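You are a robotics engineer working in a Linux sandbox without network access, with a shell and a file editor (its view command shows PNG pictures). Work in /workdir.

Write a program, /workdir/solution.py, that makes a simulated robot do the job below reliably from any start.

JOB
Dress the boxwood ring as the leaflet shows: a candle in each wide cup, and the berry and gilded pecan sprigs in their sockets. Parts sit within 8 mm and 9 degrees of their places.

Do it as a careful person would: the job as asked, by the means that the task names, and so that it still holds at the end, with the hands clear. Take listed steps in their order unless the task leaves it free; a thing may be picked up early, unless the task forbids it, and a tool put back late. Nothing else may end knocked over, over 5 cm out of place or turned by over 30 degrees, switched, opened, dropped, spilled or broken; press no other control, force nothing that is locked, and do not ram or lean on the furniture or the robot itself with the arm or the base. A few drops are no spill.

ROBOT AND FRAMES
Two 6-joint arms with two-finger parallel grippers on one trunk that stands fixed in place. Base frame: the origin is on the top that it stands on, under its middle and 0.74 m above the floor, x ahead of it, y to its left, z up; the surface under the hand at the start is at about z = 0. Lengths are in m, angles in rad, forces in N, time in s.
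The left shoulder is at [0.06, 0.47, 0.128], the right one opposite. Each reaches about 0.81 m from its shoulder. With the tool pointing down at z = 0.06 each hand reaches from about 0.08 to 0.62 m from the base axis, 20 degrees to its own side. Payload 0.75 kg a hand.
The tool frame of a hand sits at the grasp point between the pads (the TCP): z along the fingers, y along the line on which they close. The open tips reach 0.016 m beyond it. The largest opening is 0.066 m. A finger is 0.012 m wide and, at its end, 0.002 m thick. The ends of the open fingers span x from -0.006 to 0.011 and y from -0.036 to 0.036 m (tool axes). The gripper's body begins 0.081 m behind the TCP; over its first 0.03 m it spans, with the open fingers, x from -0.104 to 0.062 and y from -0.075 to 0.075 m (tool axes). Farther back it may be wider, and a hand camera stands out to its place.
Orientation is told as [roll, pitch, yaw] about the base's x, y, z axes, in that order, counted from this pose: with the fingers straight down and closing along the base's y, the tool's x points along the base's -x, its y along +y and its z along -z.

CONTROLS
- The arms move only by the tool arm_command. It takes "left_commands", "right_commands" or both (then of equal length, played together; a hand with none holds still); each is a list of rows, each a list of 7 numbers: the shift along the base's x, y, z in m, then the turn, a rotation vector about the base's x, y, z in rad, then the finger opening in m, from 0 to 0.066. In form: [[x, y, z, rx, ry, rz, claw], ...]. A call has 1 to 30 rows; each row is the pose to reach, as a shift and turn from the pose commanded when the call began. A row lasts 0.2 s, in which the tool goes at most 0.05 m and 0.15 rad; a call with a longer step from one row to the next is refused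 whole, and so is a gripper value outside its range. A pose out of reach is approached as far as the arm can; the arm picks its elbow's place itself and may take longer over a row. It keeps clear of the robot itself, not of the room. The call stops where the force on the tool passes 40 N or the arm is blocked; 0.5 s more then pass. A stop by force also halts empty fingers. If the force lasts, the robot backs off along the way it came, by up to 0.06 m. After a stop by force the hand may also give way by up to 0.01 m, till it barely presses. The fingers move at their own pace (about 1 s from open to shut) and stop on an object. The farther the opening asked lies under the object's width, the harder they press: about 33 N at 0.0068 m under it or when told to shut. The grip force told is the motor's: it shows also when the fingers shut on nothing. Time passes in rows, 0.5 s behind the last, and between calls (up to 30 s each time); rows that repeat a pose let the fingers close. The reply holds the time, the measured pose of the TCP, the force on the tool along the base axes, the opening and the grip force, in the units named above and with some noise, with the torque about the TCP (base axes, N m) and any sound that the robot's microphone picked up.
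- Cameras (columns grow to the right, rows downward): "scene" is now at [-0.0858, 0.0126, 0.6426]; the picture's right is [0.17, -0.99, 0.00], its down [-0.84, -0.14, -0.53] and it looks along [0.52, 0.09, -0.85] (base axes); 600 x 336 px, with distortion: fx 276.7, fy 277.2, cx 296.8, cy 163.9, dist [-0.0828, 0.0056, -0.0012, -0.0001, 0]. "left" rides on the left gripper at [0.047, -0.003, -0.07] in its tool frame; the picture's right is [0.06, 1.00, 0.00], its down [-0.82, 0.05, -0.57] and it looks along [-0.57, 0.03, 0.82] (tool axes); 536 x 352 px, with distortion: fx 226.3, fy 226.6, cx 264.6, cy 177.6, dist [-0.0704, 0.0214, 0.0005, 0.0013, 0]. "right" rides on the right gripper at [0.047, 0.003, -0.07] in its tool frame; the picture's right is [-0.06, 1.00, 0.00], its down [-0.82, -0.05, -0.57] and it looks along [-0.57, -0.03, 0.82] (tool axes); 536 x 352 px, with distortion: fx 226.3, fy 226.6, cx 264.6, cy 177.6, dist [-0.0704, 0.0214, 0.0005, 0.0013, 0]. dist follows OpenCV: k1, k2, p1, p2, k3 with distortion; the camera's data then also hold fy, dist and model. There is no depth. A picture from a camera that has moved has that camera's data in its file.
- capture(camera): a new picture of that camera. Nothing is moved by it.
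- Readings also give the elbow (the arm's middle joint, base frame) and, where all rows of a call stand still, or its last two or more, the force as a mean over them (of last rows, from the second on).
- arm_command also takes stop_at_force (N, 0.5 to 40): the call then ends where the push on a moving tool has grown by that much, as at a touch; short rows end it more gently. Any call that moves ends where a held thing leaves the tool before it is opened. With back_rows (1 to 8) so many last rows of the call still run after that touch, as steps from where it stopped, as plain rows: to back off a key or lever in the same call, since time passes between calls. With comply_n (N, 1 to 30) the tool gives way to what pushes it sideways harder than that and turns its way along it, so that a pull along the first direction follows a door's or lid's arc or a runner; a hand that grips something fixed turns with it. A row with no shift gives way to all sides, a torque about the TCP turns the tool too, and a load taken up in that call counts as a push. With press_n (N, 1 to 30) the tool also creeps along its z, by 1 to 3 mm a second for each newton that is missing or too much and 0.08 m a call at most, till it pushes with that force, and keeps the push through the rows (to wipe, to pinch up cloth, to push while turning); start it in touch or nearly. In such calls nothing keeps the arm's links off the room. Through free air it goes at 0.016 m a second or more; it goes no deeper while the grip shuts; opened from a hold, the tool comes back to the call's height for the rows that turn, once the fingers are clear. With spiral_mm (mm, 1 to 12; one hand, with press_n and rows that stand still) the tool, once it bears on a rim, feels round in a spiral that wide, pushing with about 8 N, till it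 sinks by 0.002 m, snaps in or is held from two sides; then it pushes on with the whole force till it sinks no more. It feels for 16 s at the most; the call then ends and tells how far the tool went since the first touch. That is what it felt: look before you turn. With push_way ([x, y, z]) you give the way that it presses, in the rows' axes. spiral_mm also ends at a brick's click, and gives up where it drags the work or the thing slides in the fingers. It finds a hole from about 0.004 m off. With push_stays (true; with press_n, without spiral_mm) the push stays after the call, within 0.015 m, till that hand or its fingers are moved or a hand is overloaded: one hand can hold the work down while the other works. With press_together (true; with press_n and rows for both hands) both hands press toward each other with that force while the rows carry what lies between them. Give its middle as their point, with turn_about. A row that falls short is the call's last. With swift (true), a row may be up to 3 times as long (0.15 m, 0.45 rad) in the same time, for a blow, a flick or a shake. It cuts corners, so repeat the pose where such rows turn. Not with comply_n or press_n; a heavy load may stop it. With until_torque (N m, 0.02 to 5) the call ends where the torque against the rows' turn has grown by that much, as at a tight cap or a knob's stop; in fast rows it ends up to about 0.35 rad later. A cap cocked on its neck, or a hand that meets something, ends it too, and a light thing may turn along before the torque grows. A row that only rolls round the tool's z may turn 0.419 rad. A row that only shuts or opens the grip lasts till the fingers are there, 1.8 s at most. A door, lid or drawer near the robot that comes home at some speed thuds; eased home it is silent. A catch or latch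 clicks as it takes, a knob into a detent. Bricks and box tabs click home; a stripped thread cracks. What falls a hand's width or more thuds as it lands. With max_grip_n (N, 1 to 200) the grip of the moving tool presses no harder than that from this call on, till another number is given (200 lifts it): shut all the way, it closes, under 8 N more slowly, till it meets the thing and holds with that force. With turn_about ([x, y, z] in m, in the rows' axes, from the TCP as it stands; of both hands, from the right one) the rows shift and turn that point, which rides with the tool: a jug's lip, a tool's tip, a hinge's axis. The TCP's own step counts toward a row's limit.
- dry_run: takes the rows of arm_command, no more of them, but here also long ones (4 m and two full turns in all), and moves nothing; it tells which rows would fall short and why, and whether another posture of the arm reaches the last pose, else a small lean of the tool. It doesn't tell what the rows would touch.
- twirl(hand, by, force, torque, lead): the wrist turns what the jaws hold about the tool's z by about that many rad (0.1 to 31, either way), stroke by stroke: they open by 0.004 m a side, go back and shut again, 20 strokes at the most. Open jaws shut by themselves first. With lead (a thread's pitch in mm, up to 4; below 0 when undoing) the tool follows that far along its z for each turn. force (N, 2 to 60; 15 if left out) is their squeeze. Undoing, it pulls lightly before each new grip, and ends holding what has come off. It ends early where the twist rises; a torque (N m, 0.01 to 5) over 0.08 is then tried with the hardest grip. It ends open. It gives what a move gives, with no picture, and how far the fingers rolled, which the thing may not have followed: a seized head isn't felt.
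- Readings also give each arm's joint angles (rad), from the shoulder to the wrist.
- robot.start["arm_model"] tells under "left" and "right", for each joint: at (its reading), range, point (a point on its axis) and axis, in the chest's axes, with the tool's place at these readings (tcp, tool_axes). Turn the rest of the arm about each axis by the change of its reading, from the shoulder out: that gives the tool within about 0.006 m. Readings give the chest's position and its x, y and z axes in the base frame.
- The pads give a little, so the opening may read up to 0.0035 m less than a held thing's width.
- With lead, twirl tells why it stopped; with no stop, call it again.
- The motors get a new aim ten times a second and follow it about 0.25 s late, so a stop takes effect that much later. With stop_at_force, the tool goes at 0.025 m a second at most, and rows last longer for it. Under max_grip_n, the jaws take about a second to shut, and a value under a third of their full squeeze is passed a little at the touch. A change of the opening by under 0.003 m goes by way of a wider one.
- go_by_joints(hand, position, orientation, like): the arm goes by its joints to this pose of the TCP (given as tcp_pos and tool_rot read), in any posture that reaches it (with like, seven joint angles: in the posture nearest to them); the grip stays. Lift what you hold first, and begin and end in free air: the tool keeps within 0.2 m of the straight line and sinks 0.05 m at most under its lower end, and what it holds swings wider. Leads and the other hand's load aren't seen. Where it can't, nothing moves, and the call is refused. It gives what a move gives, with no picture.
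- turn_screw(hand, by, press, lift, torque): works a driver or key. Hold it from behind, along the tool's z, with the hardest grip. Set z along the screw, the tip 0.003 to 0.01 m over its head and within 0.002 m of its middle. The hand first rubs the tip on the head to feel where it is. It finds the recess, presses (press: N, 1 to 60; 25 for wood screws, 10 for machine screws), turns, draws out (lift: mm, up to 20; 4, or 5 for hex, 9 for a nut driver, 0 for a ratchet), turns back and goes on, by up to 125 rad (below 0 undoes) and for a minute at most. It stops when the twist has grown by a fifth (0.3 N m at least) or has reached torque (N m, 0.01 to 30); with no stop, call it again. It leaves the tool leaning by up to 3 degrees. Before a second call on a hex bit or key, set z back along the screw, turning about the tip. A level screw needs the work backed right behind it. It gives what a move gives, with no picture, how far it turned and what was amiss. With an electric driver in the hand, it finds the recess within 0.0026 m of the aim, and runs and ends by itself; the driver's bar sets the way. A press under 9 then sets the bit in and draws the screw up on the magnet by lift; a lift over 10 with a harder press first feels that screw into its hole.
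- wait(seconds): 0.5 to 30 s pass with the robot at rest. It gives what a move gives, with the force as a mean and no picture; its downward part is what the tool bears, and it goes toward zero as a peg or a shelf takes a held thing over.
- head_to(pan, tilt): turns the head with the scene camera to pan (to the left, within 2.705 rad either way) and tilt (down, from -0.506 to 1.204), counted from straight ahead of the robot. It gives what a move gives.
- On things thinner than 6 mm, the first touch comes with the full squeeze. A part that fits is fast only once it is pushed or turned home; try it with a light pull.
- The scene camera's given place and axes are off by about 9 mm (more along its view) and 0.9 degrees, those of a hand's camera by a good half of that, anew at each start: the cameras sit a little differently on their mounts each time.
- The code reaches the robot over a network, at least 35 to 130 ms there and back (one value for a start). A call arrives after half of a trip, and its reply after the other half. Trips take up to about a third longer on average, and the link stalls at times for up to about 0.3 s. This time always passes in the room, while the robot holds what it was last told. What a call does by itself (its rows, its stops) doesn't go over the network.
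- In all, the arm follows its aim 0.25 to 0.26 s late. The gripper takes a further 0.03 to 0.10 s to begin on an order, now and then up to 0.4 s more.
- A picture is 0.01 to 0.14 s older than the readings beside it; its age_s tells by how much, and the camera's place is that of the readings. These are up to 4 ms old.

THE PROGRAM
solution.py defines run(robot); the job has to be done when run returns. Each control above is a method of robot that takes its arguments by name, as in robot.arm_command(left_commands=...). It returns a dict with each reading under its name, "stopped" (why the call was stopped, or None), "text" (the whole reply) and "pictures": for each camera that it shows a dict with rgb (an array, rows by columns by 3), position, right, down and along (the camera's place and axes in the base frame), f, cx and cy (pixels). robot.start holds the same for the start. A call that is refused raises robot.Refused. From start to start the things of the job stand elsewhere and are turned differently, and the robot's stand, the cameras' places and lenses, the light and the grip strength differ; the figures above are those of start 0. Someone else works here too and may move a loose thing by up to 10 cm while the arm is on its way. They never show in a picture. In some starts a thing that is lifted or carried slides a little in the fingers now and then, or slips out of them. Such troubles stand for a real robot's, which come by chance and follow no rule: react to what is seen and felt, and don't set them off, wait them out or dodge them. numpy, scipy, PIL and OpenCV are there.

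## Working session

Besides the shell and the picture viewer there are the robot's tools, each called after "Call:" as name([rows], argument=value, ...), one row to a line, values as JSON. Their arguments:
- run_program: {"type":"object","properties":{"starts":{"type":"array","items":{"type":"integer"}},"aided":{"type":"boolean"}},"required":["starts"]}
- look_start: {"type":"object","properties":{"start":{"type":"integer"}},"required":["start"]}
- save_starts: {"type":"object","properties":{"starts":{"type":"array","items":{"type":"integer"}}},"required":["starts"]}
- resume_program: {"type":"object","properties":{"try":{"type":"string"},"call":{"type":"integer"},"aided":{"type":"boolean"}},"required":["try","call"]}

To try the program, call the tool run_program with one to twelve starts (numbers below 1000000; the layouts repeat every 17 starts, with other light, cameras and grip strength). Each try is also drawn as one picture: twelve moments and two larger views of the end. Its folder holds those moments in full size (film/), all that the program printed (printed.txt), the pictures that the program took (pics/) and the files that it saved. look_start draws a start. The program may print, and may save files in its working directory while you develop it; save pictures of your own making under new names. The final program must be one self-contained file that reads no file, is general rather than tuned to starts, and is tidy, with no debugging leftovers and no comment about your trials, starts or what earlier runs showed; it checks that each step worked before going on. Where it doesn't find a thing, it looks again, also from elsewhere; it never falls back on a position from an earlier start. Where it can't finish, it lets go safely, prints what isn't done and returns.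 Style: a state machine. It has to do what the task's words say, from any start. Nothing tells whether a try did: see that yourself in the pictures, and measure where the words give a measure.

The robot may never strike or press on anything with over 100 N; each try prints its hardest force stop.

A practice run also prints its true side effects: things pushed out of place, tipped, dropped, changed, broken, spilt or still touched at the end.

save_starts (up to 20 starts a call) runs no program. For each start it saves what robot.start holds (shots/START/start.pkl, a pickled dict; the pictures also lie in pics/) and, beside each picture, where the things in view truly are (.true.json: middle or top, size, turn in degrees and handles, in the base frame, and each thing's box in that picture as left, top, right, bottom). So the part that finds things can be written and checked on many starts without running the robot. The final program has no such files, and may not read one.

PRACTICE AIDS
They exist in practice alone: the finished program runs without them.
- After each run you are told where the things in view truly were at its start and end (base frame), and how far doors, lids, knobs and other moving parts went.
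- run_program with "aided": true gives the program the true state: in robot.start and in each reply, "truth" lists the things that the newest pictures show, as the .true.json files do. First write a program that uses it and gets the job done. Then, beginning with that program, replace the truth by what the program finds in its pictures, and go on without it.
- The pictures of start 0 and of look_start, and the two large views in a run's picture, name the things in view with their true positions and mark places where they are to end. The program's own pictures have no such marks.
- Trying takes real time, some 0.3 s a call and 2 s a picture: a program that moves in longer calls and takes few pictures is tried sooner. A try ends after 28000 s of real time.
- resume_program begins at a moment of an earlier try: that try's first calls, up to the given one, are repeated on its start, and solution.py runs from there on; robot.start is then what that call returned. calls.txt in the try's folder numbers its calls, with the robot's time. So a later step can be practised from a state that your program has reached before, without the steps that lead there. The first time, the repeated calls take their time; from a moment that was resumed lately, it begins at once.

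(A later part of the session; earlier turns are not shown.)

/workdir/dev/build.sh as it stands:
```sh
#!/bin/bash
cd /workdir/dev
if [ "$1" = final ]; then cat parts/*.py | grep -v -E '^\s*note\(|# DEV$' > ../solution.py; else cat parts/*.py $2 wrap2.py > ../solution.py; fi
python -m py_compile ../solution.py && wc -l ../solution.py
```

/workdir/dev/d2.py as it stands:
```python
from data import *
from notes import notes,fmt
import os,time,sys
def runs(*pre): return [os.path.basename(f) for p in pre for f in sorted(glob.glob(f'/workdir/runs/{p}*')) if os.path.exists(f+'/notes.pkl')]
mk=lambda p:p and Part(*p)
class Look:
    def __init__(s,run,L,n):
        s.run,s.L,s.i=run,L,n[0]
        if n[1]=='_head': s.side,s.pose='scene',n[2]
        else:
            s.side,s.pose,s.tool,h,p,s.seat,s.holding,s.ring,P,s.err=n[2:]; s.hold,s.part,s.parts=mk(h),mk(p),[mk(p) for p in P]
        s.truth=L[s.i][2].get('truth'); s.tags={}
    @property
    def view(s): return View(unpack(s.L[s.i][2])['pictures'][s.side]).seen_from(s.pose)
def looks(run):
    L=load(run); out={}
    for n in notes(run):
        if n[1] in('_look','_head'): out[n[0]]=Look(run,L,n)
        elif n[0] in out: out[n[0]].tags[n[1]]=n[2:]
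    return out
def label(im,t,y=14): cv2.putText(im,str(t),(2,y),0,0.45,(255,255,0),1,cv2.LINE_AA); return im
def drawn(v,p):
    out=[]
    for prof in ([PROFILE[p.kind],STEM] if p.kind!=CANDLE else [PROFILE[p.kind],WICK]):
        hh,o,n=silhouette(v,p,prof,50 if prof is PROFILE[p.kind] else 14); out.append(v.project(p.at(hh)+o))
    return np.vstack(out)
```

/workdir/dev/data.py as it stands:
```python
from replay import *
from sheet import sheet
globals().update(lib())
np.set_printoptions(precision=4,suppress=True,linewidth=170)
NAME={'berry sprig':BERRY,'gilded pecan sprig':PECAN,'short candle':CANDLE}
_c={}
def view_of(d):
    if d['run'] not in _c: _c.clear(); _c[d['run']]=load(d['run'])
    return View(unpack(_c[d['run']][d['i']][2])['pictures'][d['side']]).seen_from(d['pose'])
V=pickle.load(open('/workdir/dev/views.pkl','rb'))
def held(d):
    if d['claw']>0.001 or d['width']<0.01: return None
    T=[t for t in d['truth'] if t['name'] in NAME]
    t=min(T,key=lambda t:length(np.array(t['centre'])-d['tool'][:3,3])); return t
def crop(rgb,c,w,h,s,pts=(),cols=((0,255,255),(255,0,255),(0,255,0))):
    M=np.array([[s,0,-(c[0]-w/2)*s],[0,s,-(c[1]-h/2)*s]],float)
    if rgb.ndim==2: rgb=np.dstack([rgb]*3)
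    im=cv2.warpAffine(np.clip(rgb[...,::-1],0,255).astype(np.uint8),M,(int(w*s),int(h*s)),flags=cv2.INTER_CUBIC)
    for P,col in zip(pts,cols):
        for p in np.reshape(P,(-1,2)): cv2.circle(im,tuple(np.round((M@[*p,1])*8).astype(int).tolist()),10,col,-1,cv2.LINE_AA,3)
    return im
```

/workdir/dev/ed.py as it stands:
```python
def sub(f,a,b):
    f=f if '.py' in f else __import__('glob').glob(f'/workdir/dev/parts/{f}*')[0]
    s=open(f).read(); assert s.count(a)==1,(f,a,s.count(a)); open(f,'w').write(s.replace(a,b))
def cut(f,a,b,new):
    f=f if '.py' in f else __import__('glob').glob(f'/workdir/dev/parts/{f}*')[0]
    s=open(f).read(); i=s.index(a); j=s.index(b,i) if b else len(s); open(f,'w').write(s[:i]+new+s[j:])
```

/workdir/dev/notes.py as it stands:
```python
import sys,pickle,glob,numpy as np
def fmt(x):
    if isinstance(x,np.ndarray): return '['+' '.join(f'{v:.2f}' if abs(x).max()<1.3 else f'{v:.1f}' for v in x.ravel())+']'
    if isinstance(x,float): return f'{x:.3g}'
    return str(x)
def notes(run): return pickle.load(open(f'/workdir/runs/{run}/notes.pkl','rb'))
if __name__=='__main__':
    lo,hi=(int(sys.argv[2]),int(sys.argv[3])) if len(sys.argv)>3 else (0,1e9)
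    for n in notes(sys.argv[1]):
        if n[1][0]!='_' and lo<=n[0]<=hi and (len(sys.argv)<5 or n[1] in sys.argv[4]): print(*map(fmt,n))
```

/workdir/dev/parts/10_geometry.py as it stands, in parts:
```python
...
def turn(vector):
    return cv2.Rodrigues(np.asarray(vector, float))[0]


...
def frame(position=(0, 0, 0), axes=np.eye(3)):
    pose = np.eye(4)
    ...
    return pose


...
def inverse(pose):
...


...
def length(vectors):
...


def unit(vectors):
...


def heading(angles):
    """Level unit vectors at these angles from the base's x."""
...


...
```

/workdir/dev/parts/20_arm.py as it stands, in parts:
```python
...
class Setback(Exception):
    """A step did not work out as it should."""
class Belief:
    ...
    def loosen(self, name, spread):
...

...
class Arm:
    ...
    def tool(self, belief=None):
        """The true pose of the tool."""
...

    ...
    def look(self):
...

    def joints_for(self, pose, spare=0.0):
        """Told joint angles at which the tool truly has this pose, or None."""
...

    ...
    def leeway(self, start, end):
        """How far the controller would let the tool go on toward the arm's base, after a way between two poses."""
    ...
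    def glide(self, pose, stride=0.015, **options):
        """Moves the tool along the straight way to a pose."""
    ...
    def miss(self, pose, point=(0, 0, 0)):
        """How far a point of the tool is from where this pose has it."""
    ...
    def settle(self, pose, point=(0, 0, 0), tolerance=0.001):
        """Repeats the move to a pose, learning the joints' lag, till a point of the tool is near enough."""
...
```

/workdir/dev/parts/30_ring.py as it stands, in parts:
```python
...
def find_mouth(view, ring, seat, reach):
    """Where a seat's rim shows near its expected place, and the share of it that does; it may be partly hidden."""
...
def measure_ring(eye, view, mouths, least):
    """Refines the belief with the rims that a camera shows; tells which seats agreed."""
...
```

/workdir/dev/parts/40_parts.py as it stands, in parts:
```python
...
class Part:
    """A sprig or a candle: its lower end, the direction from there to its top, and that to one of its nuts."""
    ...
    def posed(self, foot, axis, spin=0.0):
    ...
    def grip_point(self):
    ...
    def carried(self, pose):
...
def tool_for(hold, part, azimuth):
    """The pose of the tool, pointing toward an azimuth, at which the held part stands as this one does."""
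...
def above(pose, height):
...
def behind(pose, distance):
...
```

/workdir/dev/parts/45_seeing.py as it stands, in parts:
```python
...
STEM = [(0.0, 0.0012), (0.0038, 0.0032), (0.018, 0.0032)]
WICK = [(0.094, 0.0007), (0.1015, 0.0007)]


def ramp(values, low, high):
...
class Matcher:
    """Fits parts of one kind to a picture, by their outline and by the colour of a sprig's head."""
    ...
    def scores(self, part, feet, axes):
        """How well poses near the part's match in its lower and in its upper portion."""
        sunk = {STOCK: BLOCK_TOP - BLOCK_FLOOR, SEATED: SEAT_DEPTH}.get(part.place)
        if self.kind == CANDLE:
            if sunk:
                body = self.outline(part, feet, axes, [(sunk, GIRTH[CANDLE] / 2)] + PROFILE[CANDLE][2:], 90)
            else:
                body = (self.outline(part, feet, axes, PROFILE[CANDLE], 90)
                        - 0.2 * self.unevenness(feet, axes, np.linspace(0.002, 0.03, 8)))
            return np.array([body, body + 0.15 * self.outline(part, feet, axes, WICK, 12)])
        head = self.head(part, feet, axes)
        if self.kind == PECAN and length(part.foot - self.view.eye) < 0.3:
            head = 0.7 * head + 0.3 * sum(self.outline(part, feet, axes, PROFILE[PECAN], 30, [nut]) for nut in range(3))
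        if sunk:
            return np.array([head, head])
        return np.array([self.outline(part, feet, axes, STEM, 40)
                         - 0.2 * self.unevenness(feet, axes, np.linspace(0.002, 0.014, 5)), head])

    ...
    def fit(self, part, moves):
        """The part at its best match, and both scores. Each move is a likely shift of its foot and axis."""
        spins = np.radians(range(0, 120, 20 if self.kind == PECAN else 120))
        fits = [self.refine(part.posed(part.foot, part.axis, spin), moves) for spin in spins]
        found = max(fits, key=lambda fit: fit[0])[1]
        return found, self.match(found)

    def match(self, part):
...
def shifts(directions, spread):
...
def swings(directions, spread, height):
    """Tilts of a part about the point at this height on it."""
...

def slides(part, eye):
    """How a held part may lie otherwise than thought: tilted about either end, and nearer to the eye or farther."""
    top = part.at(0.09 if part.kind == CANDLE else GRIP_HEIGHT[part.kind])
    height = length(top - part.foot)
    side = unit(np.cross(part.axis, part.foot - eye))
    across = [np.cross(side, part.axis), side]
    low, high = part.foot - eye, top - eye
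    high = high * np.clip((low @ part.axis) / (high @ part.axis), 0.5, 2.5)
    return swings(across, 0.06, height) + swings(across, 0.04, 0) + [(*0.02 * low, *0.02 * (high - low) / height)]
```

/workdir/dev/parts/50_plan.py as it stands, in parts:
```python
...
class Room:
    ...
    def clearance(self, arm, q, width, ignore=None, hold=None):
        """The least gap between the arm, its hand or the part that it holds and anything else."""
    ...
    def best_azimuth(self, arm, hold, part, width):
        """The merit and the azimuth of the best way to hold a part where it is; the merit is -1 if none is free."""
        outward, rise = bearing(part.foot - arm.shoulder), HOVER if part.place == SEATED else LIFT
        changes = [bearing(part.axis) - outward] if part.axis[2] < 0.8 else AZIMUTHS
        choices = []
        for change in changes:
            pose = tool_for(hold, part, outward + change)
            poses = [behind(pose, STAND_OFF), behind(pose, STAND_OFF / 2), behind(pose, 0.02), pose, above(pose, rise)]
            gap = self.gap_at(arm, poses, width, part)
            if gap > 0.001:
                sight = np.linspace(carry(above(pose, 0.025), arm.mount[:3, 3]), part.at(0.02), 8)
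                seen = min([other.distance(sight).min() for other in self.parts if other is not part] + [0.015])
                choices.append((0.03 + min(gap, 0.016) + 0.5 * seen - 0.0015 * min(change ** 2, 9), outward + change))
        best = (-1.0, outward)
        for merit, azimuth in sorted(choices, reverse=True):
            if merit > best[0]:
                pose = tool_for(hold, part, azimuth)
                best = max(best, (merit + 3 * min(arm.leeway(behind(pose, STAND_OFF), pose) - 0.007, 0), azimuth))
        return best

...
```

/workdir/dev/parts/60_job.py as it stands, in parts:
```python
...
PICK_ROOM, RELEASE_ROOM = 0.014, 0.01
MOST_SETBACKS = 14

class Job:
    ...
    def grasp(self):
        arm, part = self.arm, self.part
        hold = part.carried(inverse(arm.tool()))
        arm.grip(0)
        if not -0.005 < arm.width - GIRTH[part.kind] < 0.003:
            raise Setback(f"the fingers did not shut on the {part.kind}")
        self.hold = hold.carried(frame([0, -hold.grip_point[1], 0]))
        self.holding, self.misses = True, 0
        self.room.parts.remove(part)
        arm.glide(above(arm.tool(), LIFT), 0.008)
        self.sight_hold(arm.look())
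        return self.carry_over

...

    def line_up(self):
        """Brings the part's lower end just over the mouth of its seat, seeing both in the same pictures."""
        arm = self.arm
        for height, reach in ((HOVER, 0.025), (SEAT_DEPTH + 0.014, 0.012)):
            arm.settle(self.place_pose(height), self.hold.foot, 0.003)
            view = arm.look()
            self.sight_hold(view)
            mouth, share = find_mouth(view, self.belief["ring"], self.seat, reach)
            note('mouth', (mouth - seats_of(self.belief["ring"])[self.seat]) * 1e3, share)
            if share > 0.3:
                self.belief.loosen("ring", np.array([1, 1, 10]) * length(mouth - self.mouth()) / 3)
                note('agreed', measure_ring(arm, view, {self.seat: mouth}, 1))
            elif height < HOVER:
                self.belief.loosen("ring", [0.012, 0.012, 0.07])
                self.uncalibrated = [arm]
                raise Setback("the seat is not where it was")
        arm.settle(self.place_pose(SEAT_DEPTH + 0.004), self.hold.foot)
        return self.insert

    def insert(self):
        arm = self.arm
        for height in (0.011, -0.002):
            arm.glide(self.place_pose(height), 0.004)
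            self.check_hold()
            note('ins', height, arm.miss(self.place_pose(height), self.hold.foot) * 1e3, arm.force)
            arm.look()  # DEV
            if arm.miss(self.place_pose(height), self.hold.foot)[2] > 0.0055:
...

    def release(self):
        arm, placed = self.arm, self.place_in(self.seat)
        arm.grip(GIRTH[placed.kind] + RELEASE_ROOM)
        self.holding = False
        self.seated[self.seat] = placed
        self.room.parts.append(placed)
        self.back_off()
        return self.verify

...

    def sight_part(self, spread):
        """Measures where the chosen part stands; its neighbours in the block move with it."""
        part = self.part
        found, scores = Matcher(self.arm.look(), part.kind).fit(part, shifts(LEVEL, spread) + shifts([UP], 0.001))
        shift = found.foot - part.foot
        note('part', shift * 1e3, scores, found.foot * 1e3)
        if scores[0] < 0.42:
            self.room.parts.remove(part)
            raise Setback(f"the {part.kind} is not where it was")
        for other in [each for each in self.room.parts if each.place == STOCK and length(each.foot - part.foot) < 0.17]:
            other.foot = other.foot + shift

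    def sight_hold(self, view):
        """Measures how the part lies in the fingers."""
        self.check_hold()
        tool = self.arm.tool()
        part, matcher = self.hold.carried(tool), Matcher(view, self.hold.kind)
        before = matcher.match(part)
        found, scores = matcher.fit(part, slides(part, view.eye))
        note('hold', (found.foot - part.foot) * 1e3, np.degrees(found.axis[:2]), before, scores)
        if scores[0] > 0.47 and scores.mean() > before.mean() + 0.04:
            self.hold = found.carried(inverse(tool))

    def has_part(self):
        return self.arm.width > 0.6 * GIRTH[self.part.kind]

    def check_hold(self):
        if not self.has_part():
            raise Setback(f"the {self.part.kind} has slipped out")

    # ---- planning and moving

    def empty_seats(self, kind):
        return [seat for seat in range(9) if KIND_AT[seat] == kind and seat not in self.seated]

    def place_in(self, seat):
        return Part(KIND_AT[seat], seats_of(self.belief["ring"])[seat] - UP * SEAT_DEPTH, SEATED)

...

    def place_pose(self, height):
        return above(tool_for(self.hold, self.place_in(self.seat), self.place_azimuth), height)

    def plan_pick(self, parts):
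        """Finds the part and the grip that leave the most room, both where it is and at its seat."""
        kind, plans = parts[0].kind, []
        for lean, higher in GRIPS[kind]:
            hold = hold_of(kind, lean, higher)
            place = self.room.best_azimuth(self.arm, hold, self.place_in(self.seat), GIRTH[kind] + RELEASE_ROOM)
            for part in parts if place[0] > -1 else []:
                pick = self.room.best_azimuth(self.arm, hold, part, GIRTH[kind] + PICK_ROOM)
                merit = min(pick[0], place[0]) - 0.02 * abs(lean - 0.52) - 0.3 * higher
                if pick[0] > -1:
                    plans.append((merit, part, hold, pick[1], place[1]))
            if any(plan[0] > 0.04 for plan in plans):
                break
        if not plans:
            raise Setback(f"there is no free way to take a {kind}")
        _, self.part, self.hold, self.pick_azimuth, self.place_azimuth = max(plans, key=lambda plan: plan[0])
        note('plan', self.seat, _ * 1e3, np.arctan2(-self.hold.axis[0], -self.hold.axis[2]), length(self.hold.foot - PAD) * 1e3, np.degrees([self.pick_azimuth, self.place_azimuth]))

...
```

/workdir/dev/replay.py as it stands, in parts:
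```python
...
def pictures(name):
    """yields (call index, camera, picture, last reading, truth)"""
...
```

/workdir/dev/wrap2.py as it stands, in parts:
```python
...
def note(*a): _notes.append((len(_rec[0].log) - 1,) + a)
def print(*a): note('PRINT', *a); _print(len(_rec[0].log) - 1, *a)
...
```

```bash
cd /workdir/dev; cp -r parts parts_v1; cat > e1.py <<'E'
from ed import *
cut('45','''

def slides(part, eye):''',None,'''
def slides(part, eye, tilt):
    """How a held part may lie otherwise than thought: shifted, tilted in the fingers, or nearer to the eye."""
    height = GRIP_HEIGHT[part.kind]
    side = unit(np.cross(part.axis, part.foot - eye))
    across = [np.cross(side, part.axis), side]
    return (shifts(across, 0.002) + swings(across, tilt, height) + shifts([part.axis], 0.02 * tilt)
            + shifts([part.at(height / 2) - eye], 0.015))

''')
sub('45','''        spins = np.radians(range(0, 120, 20 if self.kind == PECAN else 120))
''','''        near = length(part.foot - self.view.eye) < NEAR
        spins = np.radians(range(0, 120, 120 if self.kind != PECAN else 20 if near else 60))
''')
sub('45','length(part.foot - self.view.eye) < 0.3:','length(part.foot - self.view.eye) < NEAR:')
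sub('45','''WICK = [(0.094, 0.0007), (0.1015, 0.0007)]
''','''WICK = [(0.094, 0.0007), (0.1015, 0.0007)]
NEAR = 0.3
''')
E
python e1.py; cat > t18.py <<'E'
from d2 import *
import collections
E=collections.defaultdict(list)
for r in runs(*sys.argv[1:]):
    K=list(looks(r).values())
    for k,(a,l) in enumerate(zip(K,K[1:])):
        if 'part' in a.tags and 'hold' in l.tags:
            t=min([t for t in l.truth if t['name'] in NAME],key=lambda t:length(t['centre']-l.tool[:3,3])); kind=a.part.kind
            p,s=Matcher(a.view,kind).fit(Part(kind,[*a.part.foot[:2],0.008],STOCK),shifts(LEVEL,0.003)+shifts([UP],0.001))
            h=p.carried(inverse(a.tool)); h=h.carried(frame([0,-h.grip_point[1],0])); 
            for j,tilt in ((1,0.02),(2,0.05),(3,0.05)):
                if k+j>=len(K) or 'hold' not in K[k+j].tags: break
                l=K[k+j]; v=l.view; w=h.carried(l.tool); m=Matcher(v,kind); b=m.match(w)
                t=min([t for t in l.truth if t['name'] in NAME],key=lambda t:length(t['centre']-l.tool[:3,3]))
                f,sc=m.fit(w,slides(w,v.eye,tilt)); fw=unit((w.foot-v.eye)*[1,1,0]); F=np.array([fw,np.cross(UP,fw),UP])
                E[kind,j].append([*F@(f.foot-w.foot)*1e3,(f.foot[2]-t['centre'][2]+(0.047 if kind==CANDLE else 0.038))*1e3,*np.degrees(F@(f.axis-w.axis))[:2],np.degrees(np.arccos(f.axis[2]))-t['tilt'],*sc,*(sc-b)])
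                if j==1: h=f.carried(inverse(l.tool))
np.set_printoptions(precision=2)
print('dfoot(3) zerr dtilt(2) tilt-true sc sc gain gain')
for k,e in E.items(): print(k,len(e)); print(np.array([np.mean(e,0),np.std(e,0),np.min(e,0),np.max(e,0)]))
E
time python t18.py 016
```

```text
dfoot(3) zerr dtilt(2) tilt-true sc sc gain gain
('berry sprig', 1) 36
[[-0.09 -0.36 -0.63 -0.87  0.25  0.38  0.17  0.62  0.82  0.3   0.06]
 [ 1.5   0.8   0.68  1.5   0.38  0.78  0.69  0.04  0.03  0.2   0.05]
 [-3.71 -2.41 -2.38 -5.08 -0.69 -1.53 -1.86  0.54  0.71  0.02 -0.02]
 [ 3.14  1.57  1.22  2.44  0.86  2.38  1.45  0.71  0.85  0.83  0.19]]
('berry sprig', 2) 36
[[ 0.26  0.11 -0.22 -0.01  0.06  0.07 -0.15  0.57  0.82  0.09  0.03]
 [ 1.    0.36  1.07  1.18  0.63  0.47  0.56  0.11  0.02  0.14  0.06]
 [-2.7  -0.39 -1.86 -3.88 -1.4  -0.69 -1.61  0.36  0.75  0.   -0.  ]
 [ 2.77  1.94  4.81  1.92  1.23  2.03  1.43  0.78  0.85  0.63  0.38]]
('berry sprig', 3) 36
[[ 0.05  0.11 -0.2   0.09  0.13 -0.05 -0.14  0.55  0.81  0.09  0.03]
 [ 1.02  0.43  0.69  1.28  0.59  0.54  0.58  0.13  0.03  0.19  0.06]
 [-2.41 -0.35 -2.07 -4.59 -2.41 -2.34 -0.9   0.27  0.67 -0.   -0.01]
 [ 3.94  2.45  2.7   1.86  1.08  1.31  1.24  0.82  0.85  1.02  0.31]]
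('gilded pecan sprig', 1) 34
[[ 1.45 -0.3  -0.17 -1.   -0.37  0.21  0.27  0.62  0.91  0.52  0.12]
 [ 2.24  1.48  0.86  1.62  0.64  1.42  0.53  0.05  0.06  0.17  0.07]
 [-1.91 -2.68 -1.9  -3.91 -1.77 -3.22 -0.64  0.52  0.82  0.14  0.02]
 [ 6.05  3.47  1.89  3.    0.7   2.55  1.38  0.78  1.03  0.76  0.27]]
('gilded pecan sprig', 2) 34
[[-0.46  0.    0.19  0.57  0.29  0.07 -0.16  0.58  0.93  0.05  0.03]
 [ 0.66  0.25  0.58  1.43  0.52  0.39  0.59  0.14  0.04  0.04  0.03]
 [-1.75 -0.43 -1.51 -3.44 -0.58 -1.01 -1.45  0.31  0.82  0.   -0.01]
 [ 1.39  1.05  1.2   2.66  1.7   1.2   0.95  0.79  0.99  0.15  0.11]]
('gilded pecan sprig', 3) 34
[[-0.19  0.06  0.22  0.59  0.02  0.03 -0.37  0.54  0.92  0.05  0.04]
 [ 0.61  0.35  0.72  1.25  0.45  0.39  0.61  0.13  0.05  0.12  0.04]
 [-2.78 -0.36 -0.82 -2.31 -1.12 -1.24 -1.32  0.19  0.81 -0.01 -0.01]
 [ 0.54  1.51  3.19  3.    1.09  0.89  1.2   0.79  1.    0.7   0.17]]
('candle', 1) 18
[[-0.57  0.01  0.84 -0.78  0.21  0.1   0.27  0.71  0.79  0.26  0.31]
 [ 1.87  0.75  1.02  1.22  0.65  0.73  0.46  0.08  0.1   0.12  0.15]
 [-3.41 -1.2  -0.72 -2.21 -1.37 -1.39 -0.63  0.56  0.63  0.07  0.06]
 [ 5.88  1.62  3.03  2.05  1.06  1.3   1.06  0.84  0.95  0.51  0.6 ]]
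('candle', 2) 18
[[-0.32  0.14  0.2  -0.48 -0.33 -0.13  0.03  0.64  0.73  0.07  0.08]
 [ 1.49  0.32  0.32  0.62  1.04  0.29  0.56  0.07  0.07  0.09  0.11]
 [-4.27 -0.58 -0.48 -1.85 -3.69 -1.05 -0.92  0.43  0.5   0.    0.  ]
 [ 3.9   1.05  0.8   0.98  0.96  0.51  1.01  0.73  0.82  0.36  0.45]]
('candle', 3) 18
[[-0.34  0.19  0.13 -0.55 -0.16 -0.17 -0.15  0.68  0.77  0.08  0.09]
 [ 1.1   0.35  0.28  0.81  0.73  0.32  0.64  0.07  0.07  0.1   0.12]
 [-2.83 -0.52 -0.48 -1.93 -1.97 -1.21 -1.15  0.48  0.54  0.01  0.  ]
 [ 3.17  1.23  0.7   1.48  1.3   0.44  1.66  0.77  0.86  0.4   0.52]]
real	4m18.963s
user	4m18.372s
sys	0m0.777s
```

```bash
cd /workdir/dev; cat > t19.py <<'E'
from d2 import *
for r in runs(*sys.argv[1:]):
    K=list(looks(r).values()); out=[]; n=0
    for a,l in zip(K,K[1:]):
        if 'hold' in a.tags and 'hold' in l.tags:
            n+=1
            d,ax,b,s=l.tags['hold']
            if s[0]-b[0]>0.3: out.append(f"{l.i}{l.hold.kind[0]} {fmt(d)} {s[0]-b[0]:.1f} dt{l.L[l.i][2]['time_s']-a.L[a.i][2]['time_s'] if 'time_s' in l.L[l.i][2] else 0:.0f}")
    print(r,n,out[:9])
E
python t19.py 016
```

```text
016_start1 29 []
016_start10 19 []
016_start11 18 []
016_start12 30 []
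016_start2 18 []
016_start3 30 ['116b [-1.0 -4.0 1.1] 0.5 dt0', '262g [1.3 1.9 -0.7] 0.3 dt0', '295g [-1.6 -0.3 2.4] 0.7 dt0']
016_start4 18 []
016_start5 18 []
016_start6 22 ['135b [0.0 4.6 3.2] 0.7 dt0', '319c [3.9 -1.3 -0.5] 0.4 dt0']
016_start7 18 ['52b [0.0 1.9 -1.3] 0.4 dt0']
016_start8 48 ['236g [0.5 -3.2 2.0] 0.4 dt0']
016_start9 31 []
```

```bash
cd /workdir/dev; cat > e2.py <<'E'
from ed import *
cut('60','    def line_up(self):','    def release(self):','''    def line_up(self):
        """Brings the part's lower end just over the mouth of its seat, seeing both in the same pictures."""
        aside, back = heading(self.place_azimuth + np.array([0.5, 1]) * np.pi)
        lookouts = [frame(shift) @ self.place_pose(HOVER) for shift in (0 * UP, 0.03 * aside, -0.03 * aside, 0.05 * back)]
        if not any(self.sight_seat(pose, 0.025) for pose in lookouts if pose is lookouts[0] or self.is_free(pose)):
            self.belief.loosen("ring", [0.012, 0.012, 0.07])
            self.uncalibrated = [self.arm]
            raise Setback("the seat is not where it was")
        self.sight_seat(self.place_pose(SEAT_DEPTH + 0.014), 0.012)
        self.arm.settle(self.place_pose(SEAT_DEPTH + 0.004), self.hold.foot)
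        return self.insert

    def insert(self):
        """Lowers the part into its seat; where it wedges, it is eased and lowered again at a slight tilt."""
        if self.lower(0.011):
            for tilt in TILTS:
                if self.lower(0.005, tilt) and self.lower(-0.001, tilt):
                    return self.release
                self.lower(0.012)
        self.misses += 1
        self.arm.glide(above(self.arm.tool(), 0.02))
        if self.misses % 4 == 0:
            raise Setback(f"the {self.part.kind} does not go into its seat")
        return self.line_up

''')
cut('60','    def sight_part(self, spread):','    def has_part(self):','''    def sight_part(self, spread):
        """Measures where the chosen part stands; its neighbours in the block move with it."""
        part = self.part
        guess = part.posed([*part.foot[:2], BLOCK_FLOOR], UP)
        found, scores = Matcher(self.arm.look(), part.kind).fit(guess, shifts(LEVEL, spread) + shifts([UP], 0.001))
        shift = found.foot - part.foot
        note('part', shift * 1e3, scores, found.foot * 1e3)
        if scores[0] < 0.42:
            self.room.parts.remove(part)
            raise Setback(f"the {part.kind} is not where it was")
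        for other in [each for each in self.room.parts if each.place == STOCK and length(each.foot - part.foot) < 0.17]:
            other.foot = other.foot + shift

    def sight_hold(self, view, tilt):
        """Measures how the part lies in the fingers."""
        self.check_hold()
        tool = self.arm.tool()
        part, matcher = self.hold.carried(tool), Matcher(view, self.hold.kind)
        before = matcher.match(part)
        found, scores = matcher.fit(part, slides(part, view.eye, tilt))
        note('hold', (found.foot - part.foot) * 1e3, np.degrees(found.axis[:2]), before, scores)
        if scores[0] > 0.47 and scores.mean() > before.mean() + 0.08:
            self.hold = found.carried(inverse(tool))

    def sight_seat(self, pose, reach):
        """Measures the held part and its seat from a pose; tells whether the seat was seen."""
        self.arm.settle(pose, self.hold.foot, 0.003)
        view = self.arm.look()
        self.sight_hold(view, 0.05)
        mouth, share = find_mouth(view, self.belief["ring"], self.seat, reach)
        note('mouth', (mouth - self.mouth()) * 1e3, share)
        if share > 0.3:
            self.belief.loosen("ring", np.array([1, 1, 10]) * length(mouth - self.mouth()) / 3)
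            measure_ring(self.arm, view, {self.seat: mouth}, 1)
        return share > 0.3

''')
sub('60','self.sight_hold(arm.look())','self.sight_hold(arm.look(), 0.02)')
sub('60','''    def place_pose(self, height):
        return above(tool_for(self.hold, self.place_in(self.seat), self.place_azimuth), height)
''','''    def place_pose(self, height, tilt=(0, 0)):
        part = self.place_in(self.seat)
        part = part.posed(part.at(height), turn(UP * self.place_azimuth) @ unit(np.array([*tilt, 1])))
        return tool_for(self.hold, part, self.place_azimuth)

    def is_free(self, pose):
        q = self.arm.joints_for(pose)
        return q is not None and self.room.clearance(self.arm, q, self.arm.width, hold=self.hold) > 0.002

    def lower(self, height, tilt=(0, 0)):
        """Moves the held part along its seat; tells whether it got down to this height."""
        pose = self.place_pose(height, tilt)
        self.arm.glide(pose, 0.004)
        self.check_hold()
        note('ins', height, self.arm.miss(pose, self.hold.foot) * 1e3, self.arm.force, tilt)
        self.arm.look()  # DEV
        return self.arm.miss(pose, self.hold.foot)[2] < 0.0037
''')
sub('60','''MOST_SETBACKS''' + ' = 14','''TILTS = [(0, 0), (-0.08, 0), (0.08, 0), (0, 0.08), (0, -0.08)]
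MOST_SETBACKS = 14''')
sub('60','- 0.3 * higher','- 0.7 * higher')
sub('50','3 * min(arm.leeway(behind(pose, STAND_OFF), pose) - 0.007, 0)','3 * min(arm.leeway(behind(pose, STAND_OFF), pose) - 0.004, 0)')
E
python e2.py; ./build.sh dev
```

```text
1422 ../solution.py
```

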